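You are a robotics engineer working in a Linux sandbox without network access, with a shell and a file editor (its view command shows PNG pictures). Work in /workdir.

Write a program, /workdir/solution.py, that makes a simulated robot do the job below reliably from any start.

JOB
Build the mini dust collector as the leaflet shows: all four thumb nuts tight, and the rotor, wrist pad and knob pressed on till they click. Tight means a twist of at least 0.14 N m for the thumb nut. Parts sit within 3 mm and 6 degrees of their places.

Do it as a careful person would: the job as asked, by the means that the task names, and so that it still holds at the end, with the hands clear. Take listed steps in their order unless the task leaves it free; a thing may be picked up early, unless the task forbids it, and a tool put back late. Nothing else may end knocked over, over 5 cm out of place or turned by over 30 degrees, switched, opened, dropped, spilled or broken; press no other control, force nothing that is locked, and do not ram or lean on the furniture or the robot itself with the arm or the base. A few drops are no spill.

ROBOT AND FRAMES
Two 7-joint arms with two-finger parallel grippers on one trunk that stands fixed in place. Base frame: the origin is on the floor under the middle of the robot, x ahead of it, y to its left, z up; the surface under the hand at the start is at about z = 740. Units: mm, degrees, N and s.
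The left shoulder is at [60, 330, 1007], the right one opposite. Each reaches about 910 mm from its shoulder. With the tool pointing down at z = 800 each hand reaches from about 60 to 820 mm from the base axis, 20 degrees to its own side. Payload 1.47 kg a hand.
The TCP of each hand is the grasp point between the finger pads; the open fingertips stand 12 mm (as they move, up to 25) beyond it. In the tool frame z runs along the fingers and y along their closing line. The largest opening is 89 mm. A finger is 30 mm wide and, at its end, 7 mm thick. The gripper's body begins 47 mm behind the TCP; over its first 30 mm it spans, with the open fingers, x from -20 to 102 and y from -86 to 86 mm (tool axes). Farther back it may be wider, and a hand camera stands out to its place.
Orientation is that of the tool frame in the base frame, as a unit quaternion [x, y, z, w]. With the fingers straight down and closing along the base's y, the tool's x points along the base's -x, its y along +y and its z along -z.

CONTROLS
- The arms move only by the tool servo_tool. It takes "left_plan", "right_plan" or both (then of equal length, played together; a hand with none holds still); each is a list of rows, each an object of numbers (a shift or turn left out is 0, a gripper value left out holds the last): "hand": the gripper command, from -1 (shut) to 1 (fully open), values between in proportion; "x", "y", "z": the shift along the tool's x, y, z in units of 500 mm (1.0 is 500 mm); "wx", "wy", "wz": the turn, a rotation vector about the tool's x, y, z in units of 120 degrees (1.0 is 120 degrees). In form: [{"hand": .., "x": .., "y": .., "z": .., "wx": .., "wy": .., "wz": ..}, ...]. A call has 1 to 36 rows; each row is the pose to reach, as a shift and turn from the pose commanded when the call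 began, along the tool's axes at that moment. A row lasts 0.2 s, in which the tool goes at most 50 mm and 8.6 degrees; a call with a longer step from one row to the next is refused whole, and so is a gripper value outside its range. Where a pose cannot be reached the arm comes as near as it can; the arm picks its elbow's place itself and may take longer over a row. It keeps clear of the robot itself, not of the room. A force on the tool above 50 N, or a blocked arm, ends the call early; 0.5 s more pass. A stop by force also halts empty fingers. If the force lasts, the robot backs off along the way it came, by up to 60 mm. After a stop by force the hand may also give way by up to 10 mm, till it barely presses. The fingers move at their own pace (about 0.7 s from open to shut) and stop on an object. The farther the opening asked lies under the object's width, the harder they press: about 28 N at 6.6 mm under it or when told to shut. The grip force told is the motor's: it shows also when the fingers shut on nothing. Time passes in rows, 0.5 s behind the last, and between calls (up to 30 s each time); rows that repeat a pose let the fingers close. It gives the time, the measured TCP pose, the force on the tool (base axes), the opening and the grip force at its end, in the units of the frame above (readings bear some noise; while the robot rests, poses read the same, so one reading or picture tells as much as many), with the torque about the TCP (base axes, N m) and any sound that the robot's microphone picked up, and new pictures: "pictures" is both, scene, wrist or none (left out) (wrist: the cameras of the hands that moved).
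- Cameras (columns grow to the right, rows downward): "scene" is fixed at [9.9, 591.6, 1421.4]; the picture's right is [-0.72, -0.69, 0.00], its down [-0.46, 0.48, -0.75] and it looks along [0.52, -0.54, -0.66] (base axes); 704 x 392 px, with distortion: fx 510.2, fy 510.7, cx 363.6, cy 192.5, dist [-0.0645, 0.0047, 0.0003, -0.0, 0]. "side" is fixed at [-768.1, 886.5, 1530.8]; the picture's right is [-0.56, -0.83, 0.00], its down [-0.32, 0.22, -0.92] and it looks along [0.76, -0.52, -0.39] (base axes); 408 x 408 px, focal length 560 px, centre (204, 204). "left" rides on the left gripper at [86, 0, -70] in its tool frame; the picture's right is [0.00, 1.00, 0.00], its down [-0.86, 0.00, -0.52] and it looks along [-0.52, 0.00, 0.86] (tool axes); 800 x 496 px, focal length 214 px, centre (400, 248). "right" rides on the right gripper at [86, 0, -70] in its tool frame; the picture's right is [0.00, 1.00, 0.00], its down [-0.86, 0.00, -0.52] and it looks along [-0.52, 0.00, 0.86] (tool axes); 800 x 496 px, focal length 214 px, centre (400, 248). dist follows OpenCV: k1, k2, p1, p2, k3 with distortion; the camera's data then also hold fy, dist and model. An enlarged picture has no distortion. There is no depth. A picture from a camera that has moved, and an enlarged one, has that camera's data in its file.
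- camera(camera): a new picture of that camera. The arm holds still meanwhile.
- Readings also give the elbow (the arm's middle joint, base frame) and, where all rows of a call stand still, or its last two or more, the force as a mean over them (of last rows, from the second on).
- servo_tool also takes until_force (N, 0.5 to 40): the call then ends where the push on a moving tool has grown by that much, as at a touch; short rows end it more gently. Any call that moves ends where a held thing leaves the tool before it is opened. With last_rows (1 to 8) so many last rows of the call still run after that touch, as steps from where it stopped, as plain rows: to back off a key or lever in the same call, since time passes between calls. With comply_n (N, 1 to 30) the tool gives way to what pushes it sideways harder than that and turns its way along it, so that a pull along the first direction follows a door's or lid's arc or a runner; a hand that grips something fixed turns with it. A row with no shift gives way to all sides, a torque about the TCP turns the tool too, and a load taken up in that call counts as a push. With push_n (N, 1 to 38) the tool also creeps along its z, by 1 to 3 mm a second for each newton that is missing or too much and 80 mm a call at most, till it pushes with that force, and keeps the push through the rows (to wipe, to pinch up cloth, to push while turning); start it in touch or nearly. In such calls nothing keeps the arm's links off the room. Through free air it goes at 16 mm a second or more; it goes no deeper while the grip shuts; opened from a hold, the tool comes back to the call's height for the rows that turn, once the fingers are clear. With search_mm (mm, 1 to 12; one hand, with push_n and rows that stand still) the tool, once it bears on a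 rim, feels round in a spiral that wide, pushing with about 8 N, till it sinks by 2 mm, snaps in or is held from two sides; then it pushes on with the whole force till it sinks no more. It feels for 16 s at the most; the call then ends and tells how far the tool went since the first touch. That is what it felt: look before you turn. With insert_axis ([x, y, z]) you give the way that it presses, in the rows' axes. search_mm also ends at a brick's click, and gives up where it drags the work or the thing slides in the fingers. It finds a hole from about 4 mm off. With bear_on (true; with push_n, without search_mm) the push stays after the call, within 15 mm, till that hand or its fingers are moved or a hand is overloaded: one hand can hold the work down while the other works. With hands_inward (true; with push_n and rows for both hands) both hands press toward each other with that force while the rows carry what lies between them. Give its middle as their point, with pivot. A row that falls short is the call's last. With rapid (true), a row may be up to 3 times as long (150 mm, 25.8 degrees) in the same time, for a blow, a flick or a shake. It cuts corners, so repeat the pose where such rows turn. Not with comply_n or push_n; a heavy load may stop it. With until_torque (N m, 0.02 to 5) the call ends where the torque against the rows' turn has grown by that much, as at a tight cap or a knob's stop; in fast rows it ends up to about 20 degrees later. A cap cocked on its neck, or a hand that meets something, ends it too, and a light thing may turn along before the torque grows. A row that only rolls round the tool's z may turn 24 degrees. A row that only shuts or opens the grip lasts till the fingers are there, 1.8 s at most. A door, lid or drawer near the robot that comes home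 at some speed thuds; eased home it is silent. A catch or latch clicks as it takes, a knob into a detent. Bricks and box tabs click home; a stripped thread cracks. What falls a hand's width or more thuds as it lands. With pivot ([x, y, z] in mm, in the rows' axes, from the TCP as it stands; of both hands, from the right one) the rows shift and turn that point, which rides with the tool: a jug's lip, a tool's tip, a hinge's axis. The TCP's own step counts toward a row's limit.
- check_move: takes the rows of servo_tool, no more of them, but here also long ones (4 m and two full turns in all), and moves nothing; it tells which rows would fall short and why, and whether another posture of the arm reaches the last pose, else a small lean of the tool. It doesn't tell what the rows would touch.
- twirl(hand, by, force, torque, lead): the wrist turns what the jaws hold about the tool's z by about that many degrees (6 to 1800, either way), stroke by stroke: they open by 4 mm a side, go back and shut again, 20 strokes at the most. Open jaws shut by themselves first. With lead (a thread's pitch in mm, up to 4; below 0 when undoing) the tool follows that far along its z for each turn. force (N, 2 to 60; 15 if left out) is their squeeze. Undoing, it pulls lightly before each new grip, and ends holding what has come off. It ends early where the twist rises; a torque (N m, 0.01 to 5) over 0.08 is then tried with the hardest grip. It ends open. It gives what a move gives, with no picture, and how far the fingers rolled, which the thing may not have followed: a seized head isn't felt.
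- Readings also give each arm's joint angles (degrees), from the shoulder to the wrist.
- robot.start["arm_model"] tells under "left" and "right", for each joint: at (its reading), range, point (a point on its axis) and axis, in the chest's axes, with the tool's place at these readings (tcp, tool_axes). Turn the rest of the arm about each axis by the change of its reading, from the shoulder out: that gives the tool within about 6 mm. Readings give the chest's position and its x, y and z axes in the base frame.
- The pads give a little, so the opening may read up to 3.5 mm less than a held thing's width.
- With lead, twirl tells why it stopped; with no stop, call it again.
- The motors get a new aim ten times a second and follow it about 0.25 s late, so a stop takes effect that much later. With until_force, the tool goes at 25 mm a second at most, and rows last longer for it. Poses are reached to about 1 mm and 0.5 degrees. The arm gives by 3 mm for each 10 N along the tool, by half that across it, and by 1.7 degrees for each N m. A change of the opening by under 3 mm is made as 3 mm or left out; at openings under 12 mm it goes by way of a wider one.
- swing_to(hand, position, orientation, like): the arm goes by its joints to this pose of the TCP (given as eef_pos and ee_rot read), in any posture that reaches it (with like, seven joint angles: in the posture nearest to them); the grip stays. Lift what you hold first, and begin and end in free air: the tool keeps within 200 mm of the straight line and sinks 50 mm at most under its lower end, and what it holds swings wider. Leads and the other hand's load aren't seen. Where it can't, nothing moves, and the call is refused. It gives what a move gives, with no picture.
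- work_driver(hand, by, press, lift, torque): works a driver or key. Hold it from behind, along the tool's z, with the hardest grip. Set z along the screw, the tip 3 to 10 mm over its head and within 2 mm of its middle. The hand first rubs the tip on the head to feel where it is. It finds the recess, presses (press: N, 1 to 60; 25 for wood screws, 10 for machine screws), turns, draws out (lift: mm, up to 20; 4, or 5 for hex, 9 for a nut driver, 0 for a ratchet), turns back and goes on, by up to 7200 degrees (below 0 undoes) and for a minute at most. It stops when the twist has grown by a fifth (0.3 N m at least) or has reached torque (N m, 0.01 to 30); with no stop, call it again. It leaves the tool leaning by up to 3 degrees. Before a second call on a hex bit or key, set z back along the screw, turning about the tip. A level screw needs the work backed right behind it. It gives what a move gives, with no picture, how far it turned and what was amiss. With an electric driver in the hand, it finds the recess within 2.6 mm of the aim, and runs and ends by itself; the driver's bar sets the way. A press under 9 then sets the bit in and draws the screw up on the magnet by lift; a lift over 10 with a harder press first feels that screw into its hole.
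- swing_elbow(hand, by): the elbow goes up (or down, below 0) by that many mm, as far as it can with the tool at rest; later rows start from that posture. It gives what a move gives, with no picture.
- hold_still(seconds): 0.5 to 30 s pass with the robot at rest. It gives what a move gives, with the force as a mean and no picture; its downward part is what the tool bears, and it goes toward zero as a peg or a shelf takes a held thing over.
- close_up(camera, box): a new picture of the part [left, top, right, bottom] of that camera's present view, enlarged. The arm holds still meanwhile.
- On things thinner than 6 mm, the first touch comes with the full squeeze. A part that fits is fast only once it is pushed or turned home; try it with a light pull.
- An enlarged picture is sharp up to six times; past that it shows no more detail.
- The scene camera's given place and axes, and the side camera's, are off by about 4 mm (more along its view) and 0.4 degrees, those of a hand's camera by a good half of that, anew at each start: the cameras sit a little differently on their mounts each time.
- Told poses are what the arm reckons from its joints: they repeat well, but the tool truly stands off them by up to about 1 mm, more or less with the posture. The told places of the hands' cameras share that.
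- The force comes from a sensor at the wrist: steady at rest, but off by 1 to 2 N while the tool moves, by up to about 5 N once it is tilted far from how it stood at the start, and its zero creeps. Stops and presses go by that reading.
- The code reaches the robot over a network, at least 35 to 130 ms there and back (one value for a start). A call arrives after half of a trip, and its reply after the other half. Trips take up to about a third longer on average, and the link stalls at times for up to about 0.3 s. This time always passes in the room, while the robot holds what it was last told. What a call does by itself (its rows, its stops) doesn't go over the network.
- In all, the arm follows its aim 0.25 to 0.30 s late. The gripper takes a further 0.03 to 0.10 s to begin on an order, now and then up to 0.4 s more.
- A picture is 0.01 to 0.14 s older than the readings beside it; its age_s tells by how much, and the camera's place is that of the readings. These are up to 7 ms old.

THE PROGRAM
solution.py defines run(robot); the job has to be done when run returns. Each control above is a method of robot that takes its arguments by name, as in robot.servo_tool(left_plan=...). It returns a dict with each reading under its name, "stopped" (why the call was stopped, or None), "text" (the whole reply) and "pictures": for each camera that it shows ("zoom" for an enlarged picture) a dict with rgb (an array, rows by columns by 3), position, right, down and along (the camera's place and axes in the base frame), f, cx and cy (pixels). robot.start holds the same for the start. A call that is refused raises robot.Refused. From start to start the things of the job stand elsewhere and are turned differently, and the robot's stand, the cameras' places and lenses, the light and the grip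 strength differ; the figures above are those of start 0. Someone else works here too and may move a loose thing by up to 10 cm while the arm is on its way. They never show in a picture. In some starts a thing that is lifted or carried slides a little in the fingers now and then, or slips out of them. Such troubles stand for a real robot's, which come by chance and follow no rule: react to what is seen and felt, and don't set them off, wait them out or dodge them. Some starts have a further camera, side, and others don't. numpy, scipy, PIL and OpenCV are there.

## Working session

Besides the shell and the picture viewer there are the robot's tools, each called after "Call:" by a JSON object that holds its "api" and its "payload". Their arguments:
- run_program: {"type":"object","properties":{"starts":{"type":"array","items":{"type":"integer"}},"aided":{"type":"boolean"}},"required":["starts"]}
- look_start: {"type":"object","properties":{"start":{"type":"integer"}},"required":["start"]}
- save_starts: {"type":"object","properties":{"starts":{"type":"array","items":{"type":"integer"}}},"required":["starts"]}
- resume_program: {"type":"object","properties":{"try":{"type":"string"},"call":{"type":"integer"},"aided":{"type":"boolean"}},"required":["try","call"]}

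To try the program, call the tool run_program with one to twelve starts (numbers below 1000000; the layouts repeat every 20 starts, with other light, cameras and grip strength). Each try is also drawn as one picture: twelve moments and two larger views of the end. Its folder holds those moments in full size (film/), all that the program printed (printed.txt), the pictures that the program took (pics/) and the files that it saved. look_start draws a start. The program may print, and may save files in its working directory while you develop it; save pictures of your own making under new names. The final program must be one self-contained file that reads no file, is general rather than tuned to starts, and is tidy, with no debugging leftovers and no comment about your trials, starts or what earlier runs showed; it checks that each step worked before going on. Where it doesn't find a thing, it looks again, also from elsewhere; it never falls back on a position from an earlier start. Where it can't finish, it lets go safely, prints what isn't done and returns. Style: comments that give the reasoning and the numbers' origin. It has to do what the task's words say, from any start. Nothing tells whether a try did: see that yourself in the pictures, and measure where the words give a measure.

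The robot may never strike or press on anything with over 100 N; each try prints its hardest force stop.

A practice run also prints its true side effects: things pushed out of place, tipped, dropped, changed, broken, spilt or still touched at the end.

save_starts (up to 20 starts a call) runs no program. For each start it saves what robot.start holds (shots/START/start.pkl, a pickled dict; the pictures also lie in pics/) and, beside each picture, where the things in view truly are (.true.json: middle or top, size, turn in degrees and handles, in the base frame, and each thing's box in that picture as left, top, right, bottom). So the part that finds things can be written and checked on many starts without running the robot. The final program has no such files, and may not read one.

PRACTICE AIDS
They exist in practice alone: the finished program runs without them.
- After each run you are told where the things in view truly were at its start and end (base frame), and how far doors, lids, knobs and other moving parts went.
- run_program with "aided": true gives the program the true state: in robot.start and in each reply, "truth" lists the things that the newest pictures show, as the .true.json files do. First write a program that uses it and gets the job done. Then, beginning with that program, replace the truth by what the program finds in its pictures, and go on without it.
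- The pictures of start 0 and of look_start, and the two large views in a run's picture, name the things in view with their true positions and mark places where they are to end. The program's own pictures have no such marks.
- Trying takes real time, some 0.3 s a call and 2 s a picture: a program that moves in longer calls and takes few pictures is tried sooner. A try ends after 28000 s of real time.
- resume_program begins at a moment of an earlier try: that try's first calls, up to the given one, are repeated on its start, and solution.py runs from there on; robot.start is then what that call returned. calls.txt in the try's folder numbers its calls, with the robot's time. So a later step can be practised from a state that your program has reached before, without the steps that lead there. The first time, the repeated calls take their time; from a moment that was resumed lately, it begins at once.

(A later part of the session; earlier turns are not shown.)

```bash
cd /workdir && cat src/50_scene.py src/55_find.py src/60_motion.py
```

```text
# ---------------------------------------------------------------- what is on the table

TABLE = 740.0
# The map covers all that the arms can reach, and the leaflet, in cells of 1 mm.
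MAP_CORNER, MAP_SIZE = np.array([150, -850]), np.array([950, 1600])


class Thing:
    def __init__(self, kind, pose):
        self.kind, self.shape, self.pose = kind, SHAPES[kind], pose
        self.built_in = self.measured = False

    @property
    def middle(self):
        return apply(self.pose, self.shape.middle)


def disc(radius):
    return cv2.getStructuringElement(cv2.MORPH_ELLIPSE, (2 * round(radius) + 1,) * 2)


def cells_of(points):
    return tuple(np.clip(np.round(points[:, :2] - MAP_CORNER), 0, MAP_SIZE - 1).astype(int).T)


def paint(image, points, value):
    """Fill the hull of some points on the map."""
    corners = np.round(np.asarray(points)[:, 1::-1] - MAP_CORNER[::-1]).astype(np.int32)
    cv2.fillConvexPoly(image, cv2.convexHull(corners), value)


class Relief:
    """A map of heights over the table, to keep the hands clear of things."""

    def __init__(self, mats, things):
        heights = np.uint8(mats * MAT_HEIGHT)
        bodies = [apply(thing.pose, body.points + body.rounding * np.sign(body.points - body.middle))
                  for thing in things for body in thing.shape.solids]
        for points in sorted(bodies, key=lambda p: p[:, 2].max()):
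            paint(heights, points, int(np.clip(round(points[:, 2].max() - TABLE), 0, 255)))
        self.widened = {0: heights}

    def headroom(self, points, margin):
        """How far the points stay above everything that lies within a margin of them sideways."""
        if margin not in self.widened:
            self.widened[margin] = cv2.dilate(self.widened[0], disc(margin))
        return (points[:, 2] - TABLE - self.widened[margin][cells_of(points)]).min()


class Scene:
    """The things, and maps of the mats, of the bare table and of the distance from its edge."""

    def __init__(self):
        self.things = []
        self.mats = np.zeros(MAP_SIZE, np.uint8)
        self.bare = np.zeros(MAP_SIZE, np.uint8)
        self.inland = np.zeros(MAP_SIZE)
        # Picks that failed, finds that a close look did not bear out, and parts last known off the ground.
        self.failed_picks, self.doubted, self.perched = [], [], []

    def of_kind(self, kind):
        return [thing for thing in self.things if thing.kind == kind]

    def loose(self, kind):
        return [thing for thing in self.of_kind(kind) if not thing.built_in]

    def others(self, than):
        return [thing for thing in self.things if thing is not than]

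    @property
    def work(self):
        """The part by which the assembly is found: the base, and later the cover that hides it."""
        return next(thing for kind in ("cover", "base") for thing in self.of_kind(kind) if thing.built_in)

    def move_work(self, pose):
        motion = pose @ inv(self.work.pose)
        for thing in self.things:
            if thing.built_in:
                thing.pose = motion @ thing.pose

    def lies_on_work(self, thing):
        place = apply(inv(self.work.pose), thing.middle)
        return (np.abs(place[:2]) < self.work.shape.size[:2] / 2).all()

    def relief(self, without=None):
        return Relief(self.mats, self.others(without))


# ---------------------------------------------------------------- finding things

# A tint is log(red / green) and log(blue / green), zero for grey. The table's wood, whose
# tint is known, tells each picture's colour cast and exposure.
WOOD_TINT = np.array([0.14, -0.235])
# Measured for each colour: its tint, the tint's scatter, and its log brightness beside the wood.
COLOURS = {
    "paper": ((0.025, -0.04), 0.04, (-0.4, 1)), "lilac": ((0.015, 0.05), 0.03, (-0.6, 1)),
    "white": ((0, 0), 0.07, (0.1, 2)), "grey": ((0.025, 0), 0.085, (-0.8, 0.2)),
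    "black": ((0.015, 0.07), 0.07, (-3, -0.65)), "mat": ((-0.14, 0.1), 0.045, (-1.5, 0.2)),
    "pink": ((0.29, 0.1), 0.06, (-1, 1)), "blue": ((-0.45, 0.38), 0.1, (-1, 1)),
    "teal": ((-0.8, 0.05), 0.13, (-2, 1)), "purple": ((0.28, 0.58), 0.1, (-2, 1)),
    "gold": ((0.22, -0.78), 0.09, (-2, 1)), "orange": ((0.44, -0.76), 0.1, (-2, 1)),
    "ivory": ((0.02, -0.02), 0.1, (-0.25, 2)), "copper": ((0.24, -0.175), 0.04, (-1, 0)),
    "wood": (WOOD_TINT, 0.03, (-0.25, 1)),
}


def band(xs, ys, z):
    return grid(np.arange(xs[0], xs[1] + 1, 2), np.arange(ys[0], ys[1] + 1, 2), [z])


def spot(radius, z):
    return np.vstack([circle(r, z) for r in np.linspace(radius / 3, radius, 4)])


# How things look from above: the turns that differ, then patches that have a colour and
# patches beside the thing that lack it. The leaflet faces the robot.
LOOKS = {
    "leaflet": (range(-135, -44, 3), [("paper", band(204 * BOTH, (6, 50), 0))],
                [("paper", band(204 * BOTH, (-24, -4), 0)), ("paper", band((214, 240), (0, 16), 0)),
                 ("paper", band((-240, -214), (0, 16), 0))]),
    "cover": (range(0, 360, 6), [("pink", band(66 * BOTH, (-88, -40), 71)),
                                 ("pink", rectangle(63 * BOTH, FAN_Y + 63 * BOTH, 71))], []),
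    "frame": (range(0, 90, 6), [("orange", spot(7, 16)),
                                ("black", rectangle(46 * BOTH, 46 * BOTH, 20))], []),
    "filter": (range(0, 180, 5), [("blue", band(4 * BOTH, 54 * BOTH, 13)),
                                  ("blue", rectangle(54 * BOTH, 54 * BOTH, 13))], []),
    "pad": (range(0, 180, 6), [("purple", band(40 * BOTH, 14 * BOTH, 12))],
            [("purple", rectangle(48 * BOTH, 21 * BOTH, 12))]),
    "base": (range(0, 180, 5), [("lilac", band(68 * BOTH, 90 * BOTH, 8))],
             [("lilac", rectangle(77 * BOTH, 100 * BOTH, 8))]),
    "grille": (range(0, 90, 6), [("grey", band(54 * BOTH, 54 * BOTH, 3))],
               [("grey", rectangle(62 * BOTH, 62 * BOTH, 3))]),
    "rotor": ([0], [("white", spot(36, 14)), ("white", spot(14, 28))], [("white", circle(48, 14))]),
    "nut": ([0], [("gold", spot(9, 9))], [("gold", circle(20, 9))]),
    "damper": ([0], [("teal", spot(7, 6))], [("teal", circle(15, 6))]),
    "knob": ([0], [("ivory", circle(10, 16)), ("copper", spot(5, 16))], [("ivory", circle(22, 16))]),
}
# The turn after which a part looks the same; 0 for the round ones.
SYMMETRY = {"leaflet": 360, "cover": 360, "frame": 90, "filter": 180, "pad": 180, "base": 360,
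            "grille": 180, "rotor": 0, "nut": 0, "damper": 0, "knob": 0}
SMALL = ("damper", "nut", "knob")


def doubtful_yaws(kind, step):
    """Turns to try. The colours of the base and the grille don't tell which way these face."""
    doubt = {"base": (0, 180), "grille": (0, 90)}.get(kind, (0,))
    return np.add.outer(doubt, steps(6, step)).ravel() if SYMMETRY[kind] else (0,)


class Survey:
    """Wide pictures from several places, laid over each other on a map with cells of 2 mm."""

    def __init__(self, views):
        self.views = views
        self.tints = [self.tints_of(view) for view in views]

    @staticmethod
    def tints_of(view):
        logs = np.log(cv2.GaussianBlur(np.float32(view.rgb), (0, 0), 0.7) + 4)
        tints = logs @ np.float32([[1, -1, 0], [0, -1, 1], [1 / 3] * 3]).T
        table = grid(np.arange(430, 760, 10), view.pose[1, 3] + steps(380, 10), [TABLE])
        seen = sample(tints, view.project(table))[view.shows(table)]
        wood = seen[(seen[:, 0] > 0) & (seen[:, 1] < -0.12)]
        if len(wood) < 20:
            return tints - np.float32([0, 0, np.median(tints[..., 2])])
        return tints - np.float32(np.median(wood, axis=0) - [*WOOD_TINT, 0])

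    def likeness(self, colour, height, known):
        """How much the pictures agree that each cell, at a height, has a colour."""
        tint, scatter, (dark, light) = COLOURS[colour]
        tint = np.float32(tint)
        total = weights = 0
        for view, tints in zip(self.views, self.tints):
            # Gleam and blur make a colour paler.
            strength = np.clip(tints[..., :2] @ tint / max(tint @ tint, 1e-6), 0.65, 1.3)
            off = ((tints[..., :2] - strength[..., None] * tint) ** 2).sum(2) / scatter ** 2
            off += ((tints[..., 2] - np.clip(tints[..., 2], dark, light)) / 0.3) ** 2
            like = np.exp(-off) * view.uncovered([(thing.shape, thing.pose) for thing in known])
            weight = view.mapped(view.uncovered(view.blockers[:1]), height) * view.nearness
            total, weights = total + weight * view.mapped(like, height), weights + weight
        return total / (weights + 0.1)

    def guesses(self, kind, known, floor, count, likely):
        """The best poses for a kind of thing that stands on a floor, with their merits."""
        yaws, having, lacking = LOOKS[kind]
        # A strong colour is found only on its kind and the leaflet. Many things have grey on them,
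        # so for pale parts all are left out but those that the part would lie on.
        pale = norm(COLOURS[having[0][0]][0]) < 0.1
        known = [thing for thing in known if thing.kind in (kind, "leaflet")
                 or pale and (floor < TABLE + MAT_HEIGHT or thing.pose[2, 3] > floor)]
        layers = {(colour, points[0, 2]) for colour, points in having + lacking}
        maps = {(colour, z): self.likeness(colour, floor + z, known) for colour, z in layers}

        def share(colour, points, yaw):
            cells = np.round(apply(turn(z=yaw), points[:, :3])[:, :2] / 2).astype(int)
            half = np.abs(cells).max()
            kernel = np.zeros((2 * half + 1,) * 2, np.float32)
            np.add.at(kernel, tuple((cells + half).T), 1 / len(cells))
            return cv2.filter2D(maps[colour, points[0, 2]], -1, kernel, borderType=cv2.BORDER_CONSTANT)

        merits, best_yaws = 0, 0
        for yaw in yaws:
            # Only the first colour is a must: the others may be lost in a gleam.
            merit = np.prod([share(*having[0], yaw)]
                            + [0.25 + 0.75 * share(*patch, yaw) for patch in having[1:]]
                            + [1 - share(*patch, yaw) for patch in lacking], axis=0)
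            merits, best_yaws = np.maximum(merit, merits), np.where(merit > merits, yaw, best_yaws)
        found, merits = [], np.float32(merits * likely)
        for _ in range(count):
            cell = np.unravel_index(merits.argmax(), merits.shape)
            place = MAP_CORNER + 2 * np.array(cell)
            found.append((float(merits[cell]), shift(*place, floor) @ turn(z=best_yaws[cell])))
            cv2.circle(merits, (int(cell[1]), int(cell[0])), 15 if kind in SMALL else 40, 0, -1)
        return [(merit, pose) for merit, pose in found if merit > 0.04]

    def views_of(self, shape, pose, known):
        """The three pictures that show most of a thing."""
        middle = apply(pose, shape.middle)
        for view in self.views:
            view.mind(known, middle, shape.radius)
        return sorted(self.views, key=lambda v: -len(v.edges(shape, pose)[0]) * v.scale(middle))[:3]

    def find(self, scene, kind, known, count, ground=TABLE + MAT_HEIGHT / 2):
        """The likeliest things of a kind beside the known ones."""
        shape, found, table = SHAPES[kind], [], scene.inland[::2, ::2] > 0
        guesses = self.guesses(kind, known, ground, count + 2, table)
        # Near where it was last held or seen higher up, a part may lie on top of others.
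        cells = MAP_CORNER + 2 * np.indices(table.shape).transpose(1, 2, 0)
        perches = [np.exp(-(norm(cells - thing.middle[:2], axis=2) / 80) ** 2)
                   for thing in scene.perched if thing.kind == kind]
        if perches:
            for height in (14, 26, 40, 54, 68, 80):
                guesses += self.guesses(kind, known, TABLE + height, count, table * np.max(perches, axis=0))
            # It doesn't float, nor does a small part lie inside another.
            relief, margin = Relief(np.ones(MAP_SIZE), known), round(shape.radius) + 4
            guesses = [(merit * (0.3 if kind in SMALL and relief.headroom(pose[None, :3, 3], 0) < -9 else 1), pose)
                       for merit, pose in guesses if relief.headroom(pose[None, :3, 3], margin) < 7]
        doubts = [thing.middle for thing in scene.doubted if thing.kind == kind]
        guesses = sorted(((merit * 0.4 ** sum(norm((pose[:3, 3] - place)[:2]) < 15 for place in doubts), pose)
                          for merit, pose in guesses), key=lambda guess: -guess[0])
        reach = 4 if kind in SMALL else 12
        for rank, (merit, pose) in enumerate(guesses[:count + 3]):
            if rank >= count and merit < 0.4 * guesses[count - 1][0]:
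                break
            views = self.views_of(shape, pose, known)
            moves = grid(steps(reach, 2), steps(reach, 2), steps(3, 3))
            score, pose = search_pose(shape, pose, views, moves, 3, doubtful_yaws(kind, 3))
            if kind not in SMALL:
                pose, _ = fit_pose(shape, pose, views, [5, 5, 2, 1, 1, 3], 5)
            found.append((merit * score, Thing(kind, pose)))
        things = []
        for _, thing in sorted(found, key=lambda entry: -entry[0]):
            if all(norm((thing.middle - other.middle)[:2]) > 12 for other in things):
                things.append(thing)
        return things[:count]

    def patches(self, colour, height, least):
        """The map's points in each patch of a colour that is larger than some area."""
        shown = np.uint8(cv2.blur(self.likeness(colour, height, []), (3, 3)) > 0.5)
        opened = cv2.morphologyEx(shown, cv2.MORPH_OPEN, disc(np.sqrt(least) / 20))
        count, labels, stats, _ = cv2.connectedComponentsWithStats(opened)
        return [MAP_CORNER + 2 * np.argwhere(labels == label) for label in range(1, count)
                if 4 * stats[label, cv2.CC_STAT_AREA] > least]

    def map_ground(self, scene):
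        mats, bare = np.zeros((2, *MAP_SIZE), np.uint8)
        for points in self.patches("mat", TABLE + MAT_HEIGHT, 1200):
            paint(mats, points, 1)
        for points in self.patches("wood", TABLE, 40000):
            bare[tuple((points - MAP_CORNER).T)] = 1
        # Blur takes the colour off a mat's outer 3 mm.
        scene.mats |= cv2.dilate(mats, np.ones((7, 7)))
        scene.bare |= cv2.dilate(bare, np.ones((2, 2)))
        if scene.bare.any():
            paint(bare, MAP_CORNER + cv2.boxPoints(cv2.minAreaRect(np.argwhere(scene.bare))), 1)
            scene.inland = cv2.distanceTransform(bare, cv2.DIST_L2, 5)


def tippings(tilts, step):
    """Turns that tip a thing by each of the tilts to all sides, about a step apart."""
    return [turn(*tilt * way) for tilt in tilts
            for way in circle(1, 0, count=max(1, round(360 * np.sin(np.radians(tilt)) / step)))[1:]]


def leanings(kind, pose, fallen):
    """The ways that a loose part may lie: flat, tipped over a mat's edge, leaning or fallen over."""
    shape = SHAPES[kind]
    if kind in SMALL:
        turns = tippings(range(0, 181, 18) if fallen else (0, 18, 36, 90), 18)
    elif kind == "pad":
        turns = [turn(z=yaw) @ turn(y=lean) @ turn(x=tip) for yaw in steps(5, 5)
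                 for lean in steps(30 * fallen, 10) for tip in steps(90 if fallen else 15, 15)]
    elif fallen:
        turns = [tip @ turn(z=yaw) for tip in tippings(range(0, 46, 9), 9) for yaw in doubtful_yaws(kind, 6)]
    else:
        turns = [turn(z=yaw) for yaw in doubtful_yaws(kind, 3)]
    middle = shift(*apply(pose, shape.middle)) @ turn(z=yaw_of(pose))
    return [middle @ each @ shift(*-shape.middle) for each in turns]


def locate(kind, pose, views):
    """A loose part's pose from close pictures, within 12 mm of a guess, and the share borne out."""
    shape, small = SHAPES[kind], kind in SMALL
    slack = [3, 3, 3, 15, 15, 15] if small else [4, 4, 4, 6, 6, 4]

    def fit(guess):
        for reach in (2, 1) if small else (6, 3, 1):
            guess, share = fit_pose(shape, guess, views, slack, reach)
        return guess, share

    def best_of(guesses, moves, step, count):
        tries = sorted((search_pose(shape, guess, views, moves, step) for guess in guesses),
                       key=lambda found: -found[0])
        return max((fit(guess) for _, guess in tries[:count]), key=evidence)

    def evidence(found):
        """Edges that are borne out count for a pose, the others against it."""
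        return (found[1] - 0.5) * sum(len(view.edges(shape, found[0])[0]) for view in views)

    best = best_of(leanings(kind, pose, False), grid(*[steps(4, 2)] * 3), 2, 3)
    if best[1] < PLAINLY_FOUND:
        # The wide pictures put a leaning part too low.
        step = 3 if small else 4
        moves = grid(steps(3 * step, step), steps(3 * step, step), np.arange(-3, 7) * step)
        best = max(best, best_of(leanings(kind, pose, True), moves, step, 8), key=evidence)
    if kind in ("nut", "knob", "pad"):
        best = max(best, fit(best[0] @ about(shape.solids[0].middle, turn(x=180))), key=evidence)
    # Most parts lie flat, so that is believed unless a tilt fits clearly better.
    flat = shift(*apply(best[0], shape.middle)) @ turn(z=yaw_of(best[0])) @ shift(*-shape.middle)
    flat = fit_pose(shape, flat, views, [2, 2, 2, 0.01, 0.01, 2])
    return flat if flat[1] > best[1] - 0.04 and (tilt_of(best[0]) < 90 or kind == "damper") else best


# ---------------------------------------------------------------- moving among the things

# Someone may have moved a loose thing, so an empty hand stays above the tallest (the cover,
# 80 mm). A load stays just above the flat ones (26 mm): it has less far to fall.
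EMPTY_HEIGHT, CARRY_HEIGHT = TABLE + 88, TABLE + 29


def upright(arm, pose):
    """A strongly pitched hand is straightened to travel, which keeps the wrist from flipping."""
    if tilt_of(pose) > 152:
        return pose
    under_wrist = (*apply(pose, (0, 0, -WRIST_BEHIND))[:2], pose[2, 3])
    return min((down(point, yaw_of(pose)) for point in (pose[:3, 3], under_wrist)),
               key=lambda each: arm.posture(raised(each, 60))[2])


def travel(scene, arm, goal, gap=None):
    """Take a hand to the free air over a pose, by the lowest of a few ways round the things."""
    relief, start = scene.relief(arm.load), arm.aim
    points = arm.surface(arm.gap)
    if gap is not None:
        points = np.vstack([points, hand_shape(round(gap)).surface])
    first, last = upright(arm, start), upright(arm, goal)
    halfway = (start[:3, 3] + goal[:3, 3]) / 2
    spots = [None, start[:3, 3], goal[:3, 3], halfway - [120, 0, 0], halfway - [240, 0, 0]]
    if arm.load:
        spots += [*(halfway + circle(90, 0, count=6)[1:]), *(goal[:3, 3] + circle(110, 0, count=10)[1:])]
    best = (np.inf, None)
    for spot in spots:
        turning = [] if spot is None else [shift(*spot - p[:3, 3]) @ p for p in (first, last)]
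        poses = [start]
        for stop in (first, *turning, last, goal):
            if not np.allclose(stop, poses[-1]):
                poses += arm.path(stop, 22, poses[-1] if len(poses) > 1 else None)
        heights = []
        for pose in poses:
            placed = apply(pose, points)
            spare = min(relief.headroom(placed, 14) - 12,
                        placed[:, 2].min() - (CARRY_HEIGHT if arm.load else EMPTY_HEIGHT))
            heights.append(pose[2, 3] - (spare if arm.load else min(spare, 0)))
        # The arm cuts corners, so it rises a step early and sinks a step late.
        heights = [max(heights[max(i - 1, 0):i + 2]) for i in range(len(poses))]
        poses = [raised(pose, z - pose[2, 3]) for pose, z in zip(poses, heights)]
        cost = max(heights) + len(poses) + 30 * max(arm.posture(pose)[2] for pose in poses)
        if arm.load:
            # What slips in the open is easily picked up again; not so among things or off the table.
            track = np.array([apply(pose @ arm.hold, arm.load.shape.middle) for pose in poses])
            cost += np.maximum(0, 80 - scene.inland[cells_of(track)]).sum() / 2
            for thing in scene.others(arm.load):
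                depth = thing.shape.radius - norm((track - thing.middle)[:, :2], axis=1)
                cost += np.maximum(0, depth).sum() / (1 if thing.kind == "frame" else 6)
        if cost < best[0]:
            best = (cost, poses)
    rows = [start]
    for pose in best[1]:
        for row in between(rows[-1], pose, 25):
            # An empty hand may take two short steps in one row.
            joined = inv(rows[-2]) @ row if len(rows) > 1 and not arm.load else None
            if joined is not None and norm(joined[:3, 3]) < 48 and norm(rotvec(joined)) < 8 and \
                    unit((row - rows[-1])[:3, 3]) @ unit((rows[-1] - rows[-2])[:3, 3]) > 0.9:
                rows.pop()
            rows.append(row)
    arm.follow(rows[1:] + rows[-1:], gap)


def viewpoints(scene, arm, point, radius):
    """Two poses side by side whose camera sees round a point past the fingers, and their cost."""
    relief, points = scene.relief(), arm.surface(WIDEST)
    distance = max(175, 2.1 * radius)
    choices = []
    for yaw, (slant, pitch) in itertools.product(range(0, 360, 20),
                                                 ((18, 0), (30, -10), (45, -22), (5, 20))):
        eye = distance * np.array([-np.sin(np.radians(slant)), 0, np.cos(np.radians(slant))])
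        poses = [down(apply(shift(*point) @ turn(z=yaw), eye + [0, side * 0.33 * distance, 0]), yaw, pitch)
                 @ shift(*-TOLD_MOUNT[:3, 3]) for side in BOTH]
        cost = sum(map(arm.strain, poses)) + abs(pitch) / 6
        if np.isfinite(cost):
            choices.append((cost + abs(arm.roll(poses[0]) - arm.roll(arm.aim)) / 200, poses))
    for cost, poses in sorted(choices, key=lambda choice: choice[0]):
        if all(relief.headroom(apply(pose, points), 14) > 12 for pose in poses):
            return cost, sorted(poses, key=lambda pose: norm((pose - arm.aim)[:3, 3]))
    return np.inf, []
```

```bash
cd /workdir && cat src/70_plan.py
```

```text
# ---------------------------------------------------------------- the steps, and how to hold each part

FASTENED = ("nut", "rotor", "knob", "pad")


class Step:
    """A part goes onto a host, a part that is there before it.

    seat is the place of its foot in the host's axes. Counted up from the seat, mouth is the
    height at which it would land if it missed, and it has gone on once it is below inside.
    pitch is the most that the hand may lean on it.
    """

    def __init__(self, name, kind, host, seat, mouth, inside, pitch):
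        self.name, self.kind, self.host, self.seat = name, kind, host, shift(*seat)
        self.mouth, self.inside, self.pitch = mouth, inside, pitch
        self.seats = [self.seat @ turn(z=yaw) for yaw in range(0, 360, SYMMETRY[kind] or 15)]
        # A damper is let go halfway down its stud, clear of the base's lips, and slides home.
        self.release = 20 if kind == "damper" else 0
        self.resting = inside if kind in FASTENED else 2.5

    def height(self, pose):
        """How high a part's foot is over the seat, given its pose there; a box's at its highest side."""
        half = SHAPES[self.kind].size / 2 * bool(SYMMETRY[self.kind])
        return pose[2, 3] + np.abs(pose[2, :2] * half[:2]).max()

    def has(self, pose):
        return norm(pose[:2, 3]) < 2.5 and tilt_of(pose) < 5 and self.height(pose) < self.resting - 0.5


STEPS = [
    *[Step(f"damper {n}", "damper", "base", (*stud, 12), 42, 28, 45) for n, stud in enumerate(STUDS, 1)],
    Step("fan frame", "frame", "base", (0, FAN_Y, 24), 30, 3, 16),
    *[Step(f"thumb nut {n}", "nut", "base", (*stud, 44), 10, 8, 0) for n, stud in enumerate(STUDS, 1)],
    Step("rotor", "rotor", "frame", (0, 0, 4), 16, 9, 0),
    Step("cover", "cover", "base", (0, 0, 9), 7, 3, 8),
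    Step("filter", "filter", "cover", (0, FAN_Y, 55), 16, 3, 16),
    Step("grille", "grille", "cover", (0, FAN_Y, 68), 3, 2, 16),
    Step("knob", "knob", "cover", (48, -64, 71), 9, 6, 0),
    Step("wrist pad", "pad", "cover", (-18, -64, 71.7), 6.3, 4.5, 0),
]


def all_round(width):
    return [(yaw, width) for yaw in range(0, 180, 15)]


# For each part: the point between the pads, how far the fingertips reach past it, and the
# closing lines (as turns from the part's y) with the part's width along each.
GRIPS = {
    "base": ((0, -58.8, 17), 5, [(90, 67)]),
    "damper": ((0, 0, 6), 4, all_round(16)),
    "frame": ((0, 0, 10), 5, all_round(25)),
    "nut": ((0, 0, 10), 6, all_round(22)),
    "rotor": ((0, 0, 22), 5.5, all_round(34)),
    "cover": ((0, -63.75, 64), 7, [(0, 57.5)]),
    "filter": ((0, 0, 8.5), 4.5, [(90, 12)]),
    "grille": ((0, 0, 10), 5, [(90, 12), (0, 28)]),
    "knob": ((0, 0, 8), 5, all_round(24)),
    "pad": ((0, 0, 8), 5, [(0, 30), (90, 84)]),
}
# Let go at these tilts, about half of those at which they would topple, parts rock upright.
ROCKING = {"damper": 30, "nut": 15, "knob": 30, "pad": 30}


class Grasp:
    """A way to hold a part; tool is the hand's pose in the part's axes.

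    Unless the grasp is exact, the part may turn any way as the fingers shut.
    """

    def __init__(self, point, width, yaw, overlap, pitch, offset, roll=0, exact=True):
        self.point, self.width, self.overlap = point, width, overlap
        self.pitch, self.offset, self.exact = pitch, offset, exact
        self.tool = down(point, yaw, pitch) @ turn(z=roll) @ shift(-offset, 0, overlap - fingertip(width))
        self.cost = ((abs(pitch) + abs(roll)) / 25 + abs(offset) / 7 + max(0, 5 - overlap) / 2
                     + width / 30 + 9 * (not exact))

    def suits(self, pitch):
        return self.exact and abs(self.pitch) <= pitch and (pitch > 0 or self.offset == 0)


@lru_cache(maxsize=None)
def grasps_of(kind):
    (point, overlap, lines), shape, grasps = GRIPS[kind], SHAPES[kind], []
    lines = [(yaw + half, width) for yaw, width in lines for half in (0, 180)]
    if kind in ROCKING:
        # A fallen part is taken aslant, with a corner of the pads.
        ways = list(itertools.product((overlap, 3), steps(180, 15), (0, 5, -5, 9, -9, 11, -11)))
        ways += itertools.product([0], (120, -120), (9, -9, 11, -11))
        # In a cranny it is taken by what stands over a mat's top, or by its two faces.
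        ways += [(height - MAT_HEIGHT - 1.5, pitch, offset) for offset in (0, 9, -9)
                 for height, pitch in ((point[2], 0), (shape.size[2] - point[2], 180))]
        grasps = [Grasp(shape.middle, shape.size[2], yaw, depth, 90, offset, roll) for yaw, _ in lines
                  for depth in (3, -1) for offset in (0, 9, -9) for roll in 90 * BOTH]
    else:
        # The fingers' lower corner must stay off the part's own spokes, blades or plate.
        ways = [(overlap - 15 * abs(np.sin(np.radians(pitch))), pitch, 0) for pitch in steps(24, 8)]
    grasps += [Grasp(point, width, yaw, *way) for way in ways for yaw, width in lines]
    return sorted(grasps, key=lambda grasp: grasp.cost)


def pinches(thing):
    """Ways to get a small part out of a corner anyhow: grasps, with a level pose to lay them on."""
    points, middle = apply(thing.pose, thing.shape.surface), thing.shape.middle
    grasps = [Grasp(middle, round(np.ptp(points @ turn(z=yaw)[:3, 1])), yaw, *way, exact=False)
              for yaw in range(0, 360, 15) for way in itertools.product((3, 0), steps(30, 30), steps(12, 6))]
    return [(grasp, shift(*thing.middle - middle)) for grasp in grasps]


@lru_cache(maxsize=None)
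def hand_surface(*gaps):
    return np.vstack([WRIST.surface] + [hand_shape(round(min(gap, WIDEST))).surface for gap in gaps])


def room(relief, tool, width):
    """How far the fingers can open at a pose, and a cost that grows as the room gets tight."""
    for cost, spare, margin in ((0, 14, 6), (0.5, 12, 2), (1.5, 7, 1)):
        if relief.headroom(apply(tool, hand_surface(width, width + spare)), margin) > 0.7:
            return cost, min(width + spare, WIDEST)
    return np.inf, min(width + 7, WIDEST)


class Pick:
    """A grasp on a part where it lies; pose is the part's pose that the grasp is laid on."""

    def __init__(self, arm, thing, pose, grasp, opening, cost):
        self.arm, self.thing, self.pose, self.grasp = arm, thing, pose, grasp
        self.tool, self.opening, self.cost = pose @ grasp.tool, opening, cost


def picks(scene, arms, thing):
    """The good ways to pick a thing up, the best first. The first arm is a little preferred."""
    relief, poses, found, least = scene.relief(thing), [thing.pose], [], np.inf
    if not SYMMETRY[thing.kind]:
        # Of a round part's equal poses, take the one whose y is level.
        poses = [shift(*thing.pose[:3, 3]) @ turn(z=bearing(thing.pose[:3, 2])) @ turn(y=tilt_of(thing.pose))]
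    if thing.kind == "damper":
        poses.append(poses[0] @ about(thing.shape.middle, turn(y=180)))
    failed = [pick for pick in scene.failed_picks if norm(apply(pick.pose, thing.shape.middle) - thing.middle) < 15]
    ways = [*itertools.product(grasps_of(thing.kind), poses), *(pinches(thing) if thing.kind in SMALL else [])]
    for grasp, pose in ways:
        # A fallen part may need a dear grasp to be stood up again.
        if grasp.cost > least + 1.5 and (tilt_of(thing.pose) < 60 or not grasp.exact):
            continue
        tool = pose @ grasp.tool
        lean, slant = np.degrees(np.arcsin(abs(tool[2, 1]) * 0.999)), 180 - tilt_of(tool)
        tips = apply(tool, grid(15 * BOTH, grasp.width / 2 * BOTH, [fingertip(grasp.width)]))
        if slant > 62 or relief.headroom(tips, 0) < 0:
            continue
        strains = [arm.strain(tool) + 0.3 * rank + 0.7 * sum(pick.arm is arm for pick in failed)
                   for rank, arm in enumerate(arms)]
        tight, opening = room(relief, tool, grasp.width) if min(strains) < np.inf else (np.inf, 0)
        cost = grasp.cost + tight + lean / 15 + slant / 40
        cost += sum(abs(tool[:3, 1] @ pick.tool[:3, 1]) > 0.9 for pick in failed)
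        cost += sum(apart(tool, pick.tool) < 10 for pick in failed)
        least = min(least, cost + min(strains))
        found += [Pick(arm, thing, pose, grasp, opening, cost + strain)
                  for arm, strain in zip(arms, strains) if cost + strain < np.inf]
    return sorted(found, key=lambda pick: pick.cost)


def best_seat(scene, relief, arm, step, grasp):
    """The cost and the turn with which an arm best sets a part in, if it holds it so."""
    host, best = scene.of_kind(step.host)[0].pose, (np.inf, None)
    for seat in step.seats:
        tool = raised(host @ seat @ grasp.tool, step.release)
        cost = arm.strain(tool) + abs(arm.roll(tool)) / 200
        if cost < best[0]:
            cost += room(relief, tool, grasp.width)[0]
        if cost < best[0]:
            best = (cost, seat)
    return best


def plan_fitting(scene, step, choices, pitch):
    """The best pick after which a part can go straight into its place, and its seat; or None."""
    relief, best = scene.relief(choices[0].thing), (np.inf, None)
    for pick in [pick for pick in choices if pick.grasp.suits(pitch)][:150]:
        if pick.cost < best[0]:
            cost, seat = best_seat(scene, relief, pick.arm, step, pick.grasp)
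            if pick.cost + cost < best[0]:
                best = (pick.cost + cost, (pick, seat))
    return best[1]


def free_spots(scene, thing, arms):
    """Flat free places for a thing that all these arms reach with ease, the nearest first."""
    taken = np.zeros(MAP_SIZE, np.uint8)
    for other in scene.things:
        if other is not thing:
            paint(taken, apply(other.pose, other.shape.corners), 1)
    # A part that is gripped from outside needs room for the open fingers.
    radius = thing.shape.radius
    roomy = np.minimum(cv2.distanceTransform(1 - taken, cv2.DIST_L2, 5), scene.inland - 30) > max(radius + 12, 44)
    spots = []
    for ground, height in ((scene.bare, TABLE), (scene.mats, TABLE + MAT_HEIGHT)):
        flat = cv2.distanceTransform(ground, cv2.DIST_L2, 5) > radius + 14
        spots += [np.append(MAP_CORNER + 20 * cell, height)
                  for cell in np.argwhere((flat & roomy)[::20, ::20])]
    spots = [spot for spot in spots if all(320 < norm((spot - arm.shoulder)[:2]) < 675 for arm in arms)]
    return sorted(spots, key=lambda spot: norm(spot - thing.middle))


def stances_of(thing, grasp):
    """How a held part may be turned when it is put down, with the costs, the cheapest first."""
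    stances = []
    for pitch in {np.clip(grasp.pitch, -60, 60), *steps(60, 15)}:
        stance = down((0, 0, 0), 0, pitch) @ inv(grasp.tool)
        tilt, height = round(tilt_of(stance)), np.ptp(apply(stance, thing.shape.corners)[:, 2])
        # On its side or head it needs another go, but it's in the open or half turned over.
        cost = tilt / 15 if tilt <= ROCKING.get(thing.kind, 0) or tilt in (90, 105, 180) else np.inf
        cost += 6 * (tilt > max(60, tilt_of(thing.pose) - 30))
        if height < thing.shape.size[2] + 25:
            stances.append((cost + abs(pitch) / 100, shift(*-apply(stance, thing.shape.middle)) @ stance))
    return sorted(stances, key=lambda entry: entry[0])


def best_rest(relief, pick, spots, limit):
    """The cost and the hand's pose for putting a picked part down, if that costs less than a limit."""
    arm, thing, grasp, best = pick.arm, pick.thing, pick.grasp, (limit, None)
    for (cost, stance), spot, yaw in itertools.product(stances_of(thing, grasp), spots, range(0, 360, 20)):
        cost += norm(spot - thing.middle) / 400
        if cost >= best[0]:
            continue
        pose = shift(*spot) @ turn(z=yaw) @ stance
        hand = raised(pose, spot[2] - apply(pose, thing.shape.surface)[:, 2].min()) @ grasp.tool
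        cost += arm.strain(hand) + abs(arm.roll(hand)) / 300
        if tilt_of(stance) > 60:
            # For the next go it had best point across the arm, and not the way it did.
            cost += abs(pose[:2, 2] @ unit((spot - arm.shoulder)[:2])) + 1 + pose[:2, 2] @ thing.pose[:2, 2]
        if cost < best[0]:
            # A hand that leans far may have to let go a little above the ground.
            fall = max(0, 1 - relief.headroom(apply(hand, hand_surface(grasp.width, grasp.width + 12)), 6))
            if fall < 4 and cost + fall / 2 < best[0]:
                best = (cost + fall / 2, raised(hand, fall))
    return best


def plan_shifting(scene, choices, takers):
    """The best pick and resting pose to stand a part where one of the takers gets a plain grip."""
    thing = choices[0].thing
    relief, best, tried = scene.relief(thing), (np.inf, None), set()
    spots = {arm: free_spots(scene, thing, [arm] if arm in takers else [arm, takers[0]])
             for arm in {pick.arm for pick in choices}}
    for pick in choices:
        alike = (pick.arm, pick.grasp.pitch, pick.grasp.offset, pick.grasp.cost)
        if pick.cost < best[0] and alike not in tried:
            tried.add(alike)
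            few = spots[pick.arm][:30:5] + spots[pick.arm][30:300:30]
            cost, rest = best_rest(relief, pick, few, best[0] - pick.cost)
            if rest is not None:
                best = (pick.cost + cost, (pick, rest))
    return best[1]


def plan_clearing(scene, arms, step, choices):
    """The pick and resting pose that bring a step's part to hand; if it's hemmed in, a neighbour's."""
    part, plain = scene.loose(step.kind)[0], min(grasps_of(step.kind), key=lambda grasp: grasp.cost)
    relief = Relief(scene.mats, [thing for thing in scene.things if thing not in scene.loose(step.kind)])
    takers = [arm for arm in arms if best_seat(scene, relief, arm, step, plain)[0] < np.inf]
    if not takers:
        raise Trouble("its place is out of reach")
    beside = [other for other in scene.others(part) if not other.built_in and other.kind in GRIPS
              and norm(other.middle - part.middle) < other.shape.radius + part.shape.radius + 30]
    beside.sort(key=lambda other: norm(other.middle - part.middle) - other.shape.radius)
    for found in itertools.chain(choices, (picks(scene, arms, other) for other in beside)):
        plan = found and plan_shifting(scene, found, takers)
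        if plan:
            return plan
    raise Trouble("there is no way to pick it up")


def plan_stroke(scene, arm, point):
    """Where a stroke of the wrist over a point begins, and how far it may turn clear of the leaflet."""
    relief, best, run = scene.relief(), [], []
    for roll in steps(STROKE_END, 12)[::-1]:
        pose = down(point, arm.outward(point) + 180 + roll)
        run = run + [pose] if relief.headroom(apply(pose, WRIST.surface), 14) > 12 else []
        best = max(best, run, key=len)
    if len(best) < 5:
        raise Trouble("there is no room to turn the hand")
    return best[0], 12 * (len(best) - 1)


def plan_press(scene, arm, point):
    """An easy pose straight over a point: the middle of a stroke."""
    wound, sweep = plan_stroke(scene, arm, point)
    return wound @ turn(z=sweep / 2)


def plan_pull(scene, arms):
    """How to slide the base so that its studs are in reach, if possible of the arm beside the nuts."""
    base, nuts = scene.of_kind("base")[0], scene.of_kind("nut")
    beside = min(arms, key=lambda arm: sum(norm(nut.middle - arm.shoulder) for nut in nuts))
    relief, rim = scene.relief(base), apply(base.pose, rectangle(70 * BOTH, 92.5 * BOTH, 3)[:, :3])
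    studs = apply(base.pose, np.column_stack([STUDS, [75] * 4]))
    best = (np.inf, np.zeros(3))
    for heading in steps(40, 5):
        for length in range(0, 170, 10):
            way = apply(turn(z=heading), (-length, 0, 0))
            if length and (relief.headroom(rim + way, 6) < 0 or scene.inland[cells_of(rim + way)].min() < 15):
                break
            strains = {arm: np.array([arm.strain(down(stud, arm.outward(stud) + 180)) for stud in studs + way])
                       for arm in arms}
            cost = length / 100 + np.minimum(np.min([strain + 2 * (arm is not beside)
                                                     for arm, strain in strains.items()], axis=0), 50).sum()
            if cost < best[0]:
                best = (cost, way)
    return best[1]
```

```bash
cd /workdir && sed -n 1,270p src/80_build.py
```

```text
# ---------------------------------------------------------------- looking

# Places of the left hand for the wide pictures; the right hand's are opposite. They lie above
# the leaflet's top (260 mm), and together they show all of the table that the arms reach.
STATIONS = ((540, 450), (540, 250), (520, 50))
LEVEL_SLACK = [3, 3, 2, 0.01, 0.01, 2]


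class Looker:
    """Keeps the scene up to date, with one arm at work and the other out of its way."""

    def __init__(self, robot):
        self.link = Link(robot)
        self.arms = [Arm(self.link, side) for side in ("left", "right")]
        self.scene = Scene()
        self.work_seen_by = None
        self.surveys = 0

    @property
    def active(self):
        return self.arms[0]

    def park(self, arm):
        point = (330, 530 * arm.sign, 1000)
        travel(self.scene, arm, down(point, arm.outward(point) - 60 * arm.sign))
        if arm.twisted > 10:
            arm.untwist()

    def go(self, arm, pose, gap=None):
        if arm is not self.active:
            self.park(self.active)
            self.arms = self.arms[::-1]
        # The arm picks its elbow's place itself, and left alone it drifts on to a joint's limit.
        if arm.twisted > 40 and not arm.load:
            self.park(arm)
        travel(self.scene, arm, pose, gap)

    def prepare(self):
        for arm in self.arms:
            self.park(arm)
        for arm in self.arms:
            if arm.calibrate() < 0.7:
                arm.move(shift(60, -60 * arm.sign) @ arm.aim)
                if arm.calibrate() < 0.5:
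                    raise Trouble(f"the {arm.side} camera doesn't show the fingers")

    def survey(self):
        """Wide pictures of the table, each time with the cameras turned another way."""
        views, way = [], self.surveys % 3
        self.surveys += 1
        for arm in self.arms:
            for x, y in STATIONS:
                point = (x, y * arm.sign - 60, 1030)
                yaw = (-90 * arm.sign, arm.outward(point) - 35 * arm.sign, 90 * arm.sign)[way]
                self.go(arm, down(point, yaw), WIDEST)
                views.append(arm.look())
        return Survey(views)

    def take_stock(self):
        """Find all the loose parts anew, and the assembly if it has gone from its place."""
        scene = self.scene
        scene.perched += [thing for thing in scene.things if not thing.built_in
                          and thing.middle[2] - thing.shape.middle[2] > TABLE + MAT_HEIGHT + 5]
        for _ in range(3):
            survey = self.survey()
            survey.map_ground(scene)
            for arm in self.arms:
                seen = (MAP_CORNER[1] + np.flatnonzero(scene.inland.any(0))) * arm.sign
                arm.side_room = (seen + 10).max(initial=SIDE_ROOM)
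            scene.things = [thing for thing in scene.things if thing.built_in or thing.kind == "leaflet"]
            if scene.of_kind("base") and not scene.work.measured:
                work = scene.work
                for found in survey.find(scene, work.kind, scene.of_kind("leaflet"), 1, work.pose[2, 3]):
                    scene.move_work(level(found.pose))
            lacking = []
            for kind in LOOKS:
                count = (4 if kind in ("damper", "nut") else 1) - len(scene.of_kind(kind))
                found = survey.find(scene, kind, scene.things, count) if count else []
                scene.things += found
                lacking += [kind] * (count - len(found))
            for base in scene.loose("base"):
                base.pose, base.built_in = level(base.pose), True
            if not lacking:
                return
        print("Not found on the table:", ", ".join(lacking))

    def picture(self, arm, thing, point, radius):
        """An enlarged picture round a point that knows what may hide the thing."""
        if arm.load:
            arm.load.pose = arm.pose @ arm.hold
        view = arm.look(point, radius)
        view.mind(self.scene.others(thing), point, 1.6 * radius)
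        return view

    def pair(self, thing, arm=None):
        """Two close pictures of a thing from side by side, if possible by the given arm."""
        radius, arm = max(65, thing.shape.radius + 20), arm or self.active
        ways = {each: viewpoints(self.scene, each, thing.middle, radius) for each in self.arms}
        arm = min(self.arms, key=lambda each: ways[each][0] + 5 * (each is not arm))
        if not ways[arm][1]:
            raise Trouble(f"the {thing.kind} is out of reach")
        views = []
        for pose in ways[arm][1]:
            self.go(arm, pose, WIDEST)
            views.append(self.picture(arm, thing, thing.middle, radius))
        return views

    def scan(self, thing):
        """Measure a loose part, and the small ones beside it."""
        views = self.pair(thing, min(self.arms, key=lambda arm: norm(thing.middle - arm.shoulder)))
        beside = [other for other in self.scene.others(thing) if other.kind in SMALL
                  and not (other.measured or other.built_in) and norm(other.middle - thing.middle) < 50]
        for part in (thing, *beside):
            for view in views:
                view.mind(self.scene.others(part), part.middle, part.shape.radius)
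            pose, share = locate(part.kind, part.pose, views)
            taken = any(norm(apply(pose, part.shape.middle) - other.middle) < 8
                        for other in self.scene.others(part) if other.kind == part.kind)
            if part is thing and (taken or share < PLAINLY_FOUND):
                self.scene.doubted.append(Thing(part.kind, part.pose))
            if share > (FOUND if part is thing else PLAINLY_FOUND) and not taken:
                part.pose, part.measured = pose, True
        if not thing.measured:
            raise Trouble(f"no {thing.kind} is where one was seen")

    def measured_parts(self, kind):
        parts = self.scene.loose(kind)
        if not parts:
            raise Trouble("it was not found")
        for part in parts:
            if not part.measured:
                self.scan(part)
        return parts

    def scan_work(self, arm):
        """Measure where the assembly stands. Returns the pictures."""
        if not self.scene.of_kind("base"):
            raise Trouble("the base was not found")
        work = self.scene.work
        views = self.pair(work, arm)
        for reach, step, yaws in ((4, 2, steps(2, 2)), (24, 3, np.add.outer([0, 180], steps(12, 3)).ravel())):
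            moves = grid(steps(reach, step), steps(reach, step), [0])
            _, pose = search_pose(work.shape, work.pose, views, moves, step, yaws)
            for fine in (3, 1.5):
                pose, share = fit_pose(work.shape, pose, views, LEVEL_SLACK, fine)
            work.measured = share > FOUND
            if work.measured:
                self.scene.move_work(level(pose))
                self.work_seen_by = self.active
                return views
        raise Trouble(f"the {work.kind} is not where it was")

    def seat_of(self, step, near=None):
        """A step's seat; of those that differ only by a turn, the one nearest to a pose."""
        host = self.scene.of_kind(step.host)[0].pose
        if near is None or not SYMMETRY[step.kind]:
            return host @ step.seat @ turn(z=0 if near is None else yaw_of(inv(host) @ near))
        return min((host @ seat for seat in step.seats), key=lambda seat: norm(rotvec(inv(seat) @ near)))

    def inspect(self, arm, step, part):
        """Look at a part on the assembly. Returns how high its foot is over its seat."""
        views = self.scan_work(arm)
        for view in views:
            view.mind(self.scene.others(part), part.middle, part.shape.radius + step.mouth)
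        seat = self.seat_of(step, part.pose)
        _, pose = search_pose(part.shape, seat, views, grid([0], [0], np.arange(-2, step.mouth + 2)), 1)
        pose, share = fit_pose(part.shape, pose, views, [1.5, 1.5, 2, 2, 2, 2])
        off = inv(seat) @ pose
        if share < SURELY_FOUND or norm(off[:2, 3]) > 2.5 or tilt_of(off) > 5:
            raise Trouble("it is not seen in its place")
        part.pose = level(pose)
        return step.height(off)


# ---------------------------------------------------------------- building

ATTEMPTS = 10
# Where a part is tried next if it doesn't go on, along the tool's x and y. The fingers centre
# it along y, so x is the less sure. Each move scatters by 0.4 mm, so the same aim is worth repeating.
NUDGES = ((0, 0), (0, 0), (0.9, 0), (-0.9, 0), (0, 0.9), (0, -0.9), (0, 0), (1.8, 0), (-1.8, 0))
NUT_WIDTH, NUT_OPENING = 22, 32
# A nut is tight at 0.14 N m; the wrist's reading scatters by 0.015.
TIGHT = 0.155


class Builder(Looker):
    def __init__(self, robot):
        super().__init__(robot)
        self.last_pick = None
        self.placed = {}

    def take_hold(self, pick):
        """Close the fingers on a part. Returns its pose in the hand."""
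        arm, thing, grasp = pick.arm, pick.thing, pick.grasp
        self.last_pick = pick
        # The way in runs between the pads, as steeply as they allow.
        closing = pick.tool[:3, 1]
        way = unit([0, 0, 1] - closing * closing[2])
        top = apply(thing.pose, thing.shape.surface)[:, 2].max()
        tips = apply(pick.tool, hand_surface(pick.opening))[:, 2].min()
        rise = shift(*way * (top + 5 - tips) / way[2])
        self.go(arm, rise @ pick.tool, pick.opening)
        if arm.feel(rise @ pick.tool) > 3:
            raise Trouble(f"something is in the way over the {thing.kind}")
        # Someone may have moved it meanwhile. This look also shares the arm's error at the grasp.
        view = self.picture(arm, thing, thing.middle, thing.shape.radius + 14)
        pose = pick.pose
        if len(view.edges(thing.shape, thing.pose)[0]) > 40:
            _, seen = search_pose(thing.shape, thing.pose, [view], grid(steps(3, 1), steps(3, 1), [0]), 1)
            seen, share = fit_pose(thing.shape, seen, [view], [1.5, 1.5, 0.3, 0.5, 0.5, 1])
            if share < FOUND:
                thing.measured = False
                raise Trouble(f"the {thing.kind} is no longer where it was")
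            pose = seen @ inv(thing.pose) @ pose
        tool = pose @ grasp.tool
        arm.settle(rise @ tool)
        # A corner of the pads needs all the depth that there is, so it may go on to the ground.
        deeper = 1.5 * (abs(grasp.offset) > 5 or grasp.overlap < 2)
        if arm.feel(shift(*-deeper * way) @ tool, 3, 2.5) > 3 + deeper:
            raise Trouble(f"the fingers touched something beside the {thing.kind}")
        # A full squeeze would pinch a damper's hole. A light one takes a second to build up.
        arm.grip(grasp.width - 3 if thing.kind == "damper" and grasp.exact else 0, 5)
        if not arm.grips or grasp.exact and abs(arm.gap - grasp.width) > 3.5:
            raise Trouble(f"the fingers did not close on the {thing.kind}")
        # The pads centre the part and turn it flat against themselves.
        off = apply(inv(arm.pose) @ pose, grasp.point) - apply(inv(grasp.tool), grasp.point)
        return shift(off[0], 0, off[2]) @ inv(grasp.tool)

    def pick_up(self, pick):
        pick.arm.hold = self.take_hold(pick)
        pick.arm.load, pick.thing.measured = pick.thing, False

    def let_go(self, arm):
        _, opening = room(self.scene.relief(arm.load), arm.pose, round(arm.gap))
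        if arm.load:
            arm.load.pose = arm.pose @ arm.hold
        arm.grip(opening + 2)
        arm.load = None

    def measure_hold(self, arm):
        """Find the part in the fingers. It may have slid between the pads or swung on them."""
        part = arm.load
        if not arm.grips:
            raise Trouble(f"the {part.kind} slipped out of the fingers")
        view = self.picture(arm, part, apply(arm.pose @ arm.hold, part.shape.middle), part.shape.radius + 14)
        # Of what the opening lacks of a damper's width, the rubber gives three quarters.
        squash = np.diag([1, 0.25 + 0.75 * arm.gap / 16 if part.kind == "damper" else 1, 1, 1])
        hold = squash @ arm.hold
        pose, share = fit_pose(part.shape, view.tool @ hold, [view], [1, 0.3, 0.12, 1, 2, 0.5], 2, view.tool)
        swings = [about((0, 0, fingertip(arm.gap) - 3), turn(y=swing)) for swing in steps(24, 4)]
        _, slid = max((search_pose(part.shape, view.tool @ swing @ hold, [view], grid([0], [0], steps(9, 1)), 1)
                       for swing in swings), key=lambda found: found[0])
        slid, slid_share = fit_pose(part.shape, slid, [view], [1, 0.3, 2, 1, 4, 0.5], 2, view.tool)
        # One picture tells depth only to a millimetre, so a slide is believed only if it is plain.
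        if slid_share > share + (0.12 if abs((slid - pose)[2, 3]) < 1.6 else 0):
            pose, share = slid, slid_share
        if share < FOUND:
            raise Trouble(f"the {part.kind} is not seen in the fingers")
        arm.hold = inv(view.tool) @ pose @ inv(hold) @ arm.hold

    def measure_host(self, arm, host, point):
        """Find what a held part goes onto. Here the camera errs as the hand does, so that drops out."""
        view, fits = self.picture(arm, host, point, arm.load.shape.radius + 45), []
        for reach in (0, 6):
            moves = steps(reach, 1.5)
            _, pose = search_pose(host.shape, host.pose, [view], grid(moves, moves, [0]), 1.5, moves)
            fits.append(fit_pose(host.shape, pose, [view], [1, 1, 0.5, 0.01, 0.01, 0.3 + reach / 6]))
            if fits[-1][1] > SURELY_FOUND:
```

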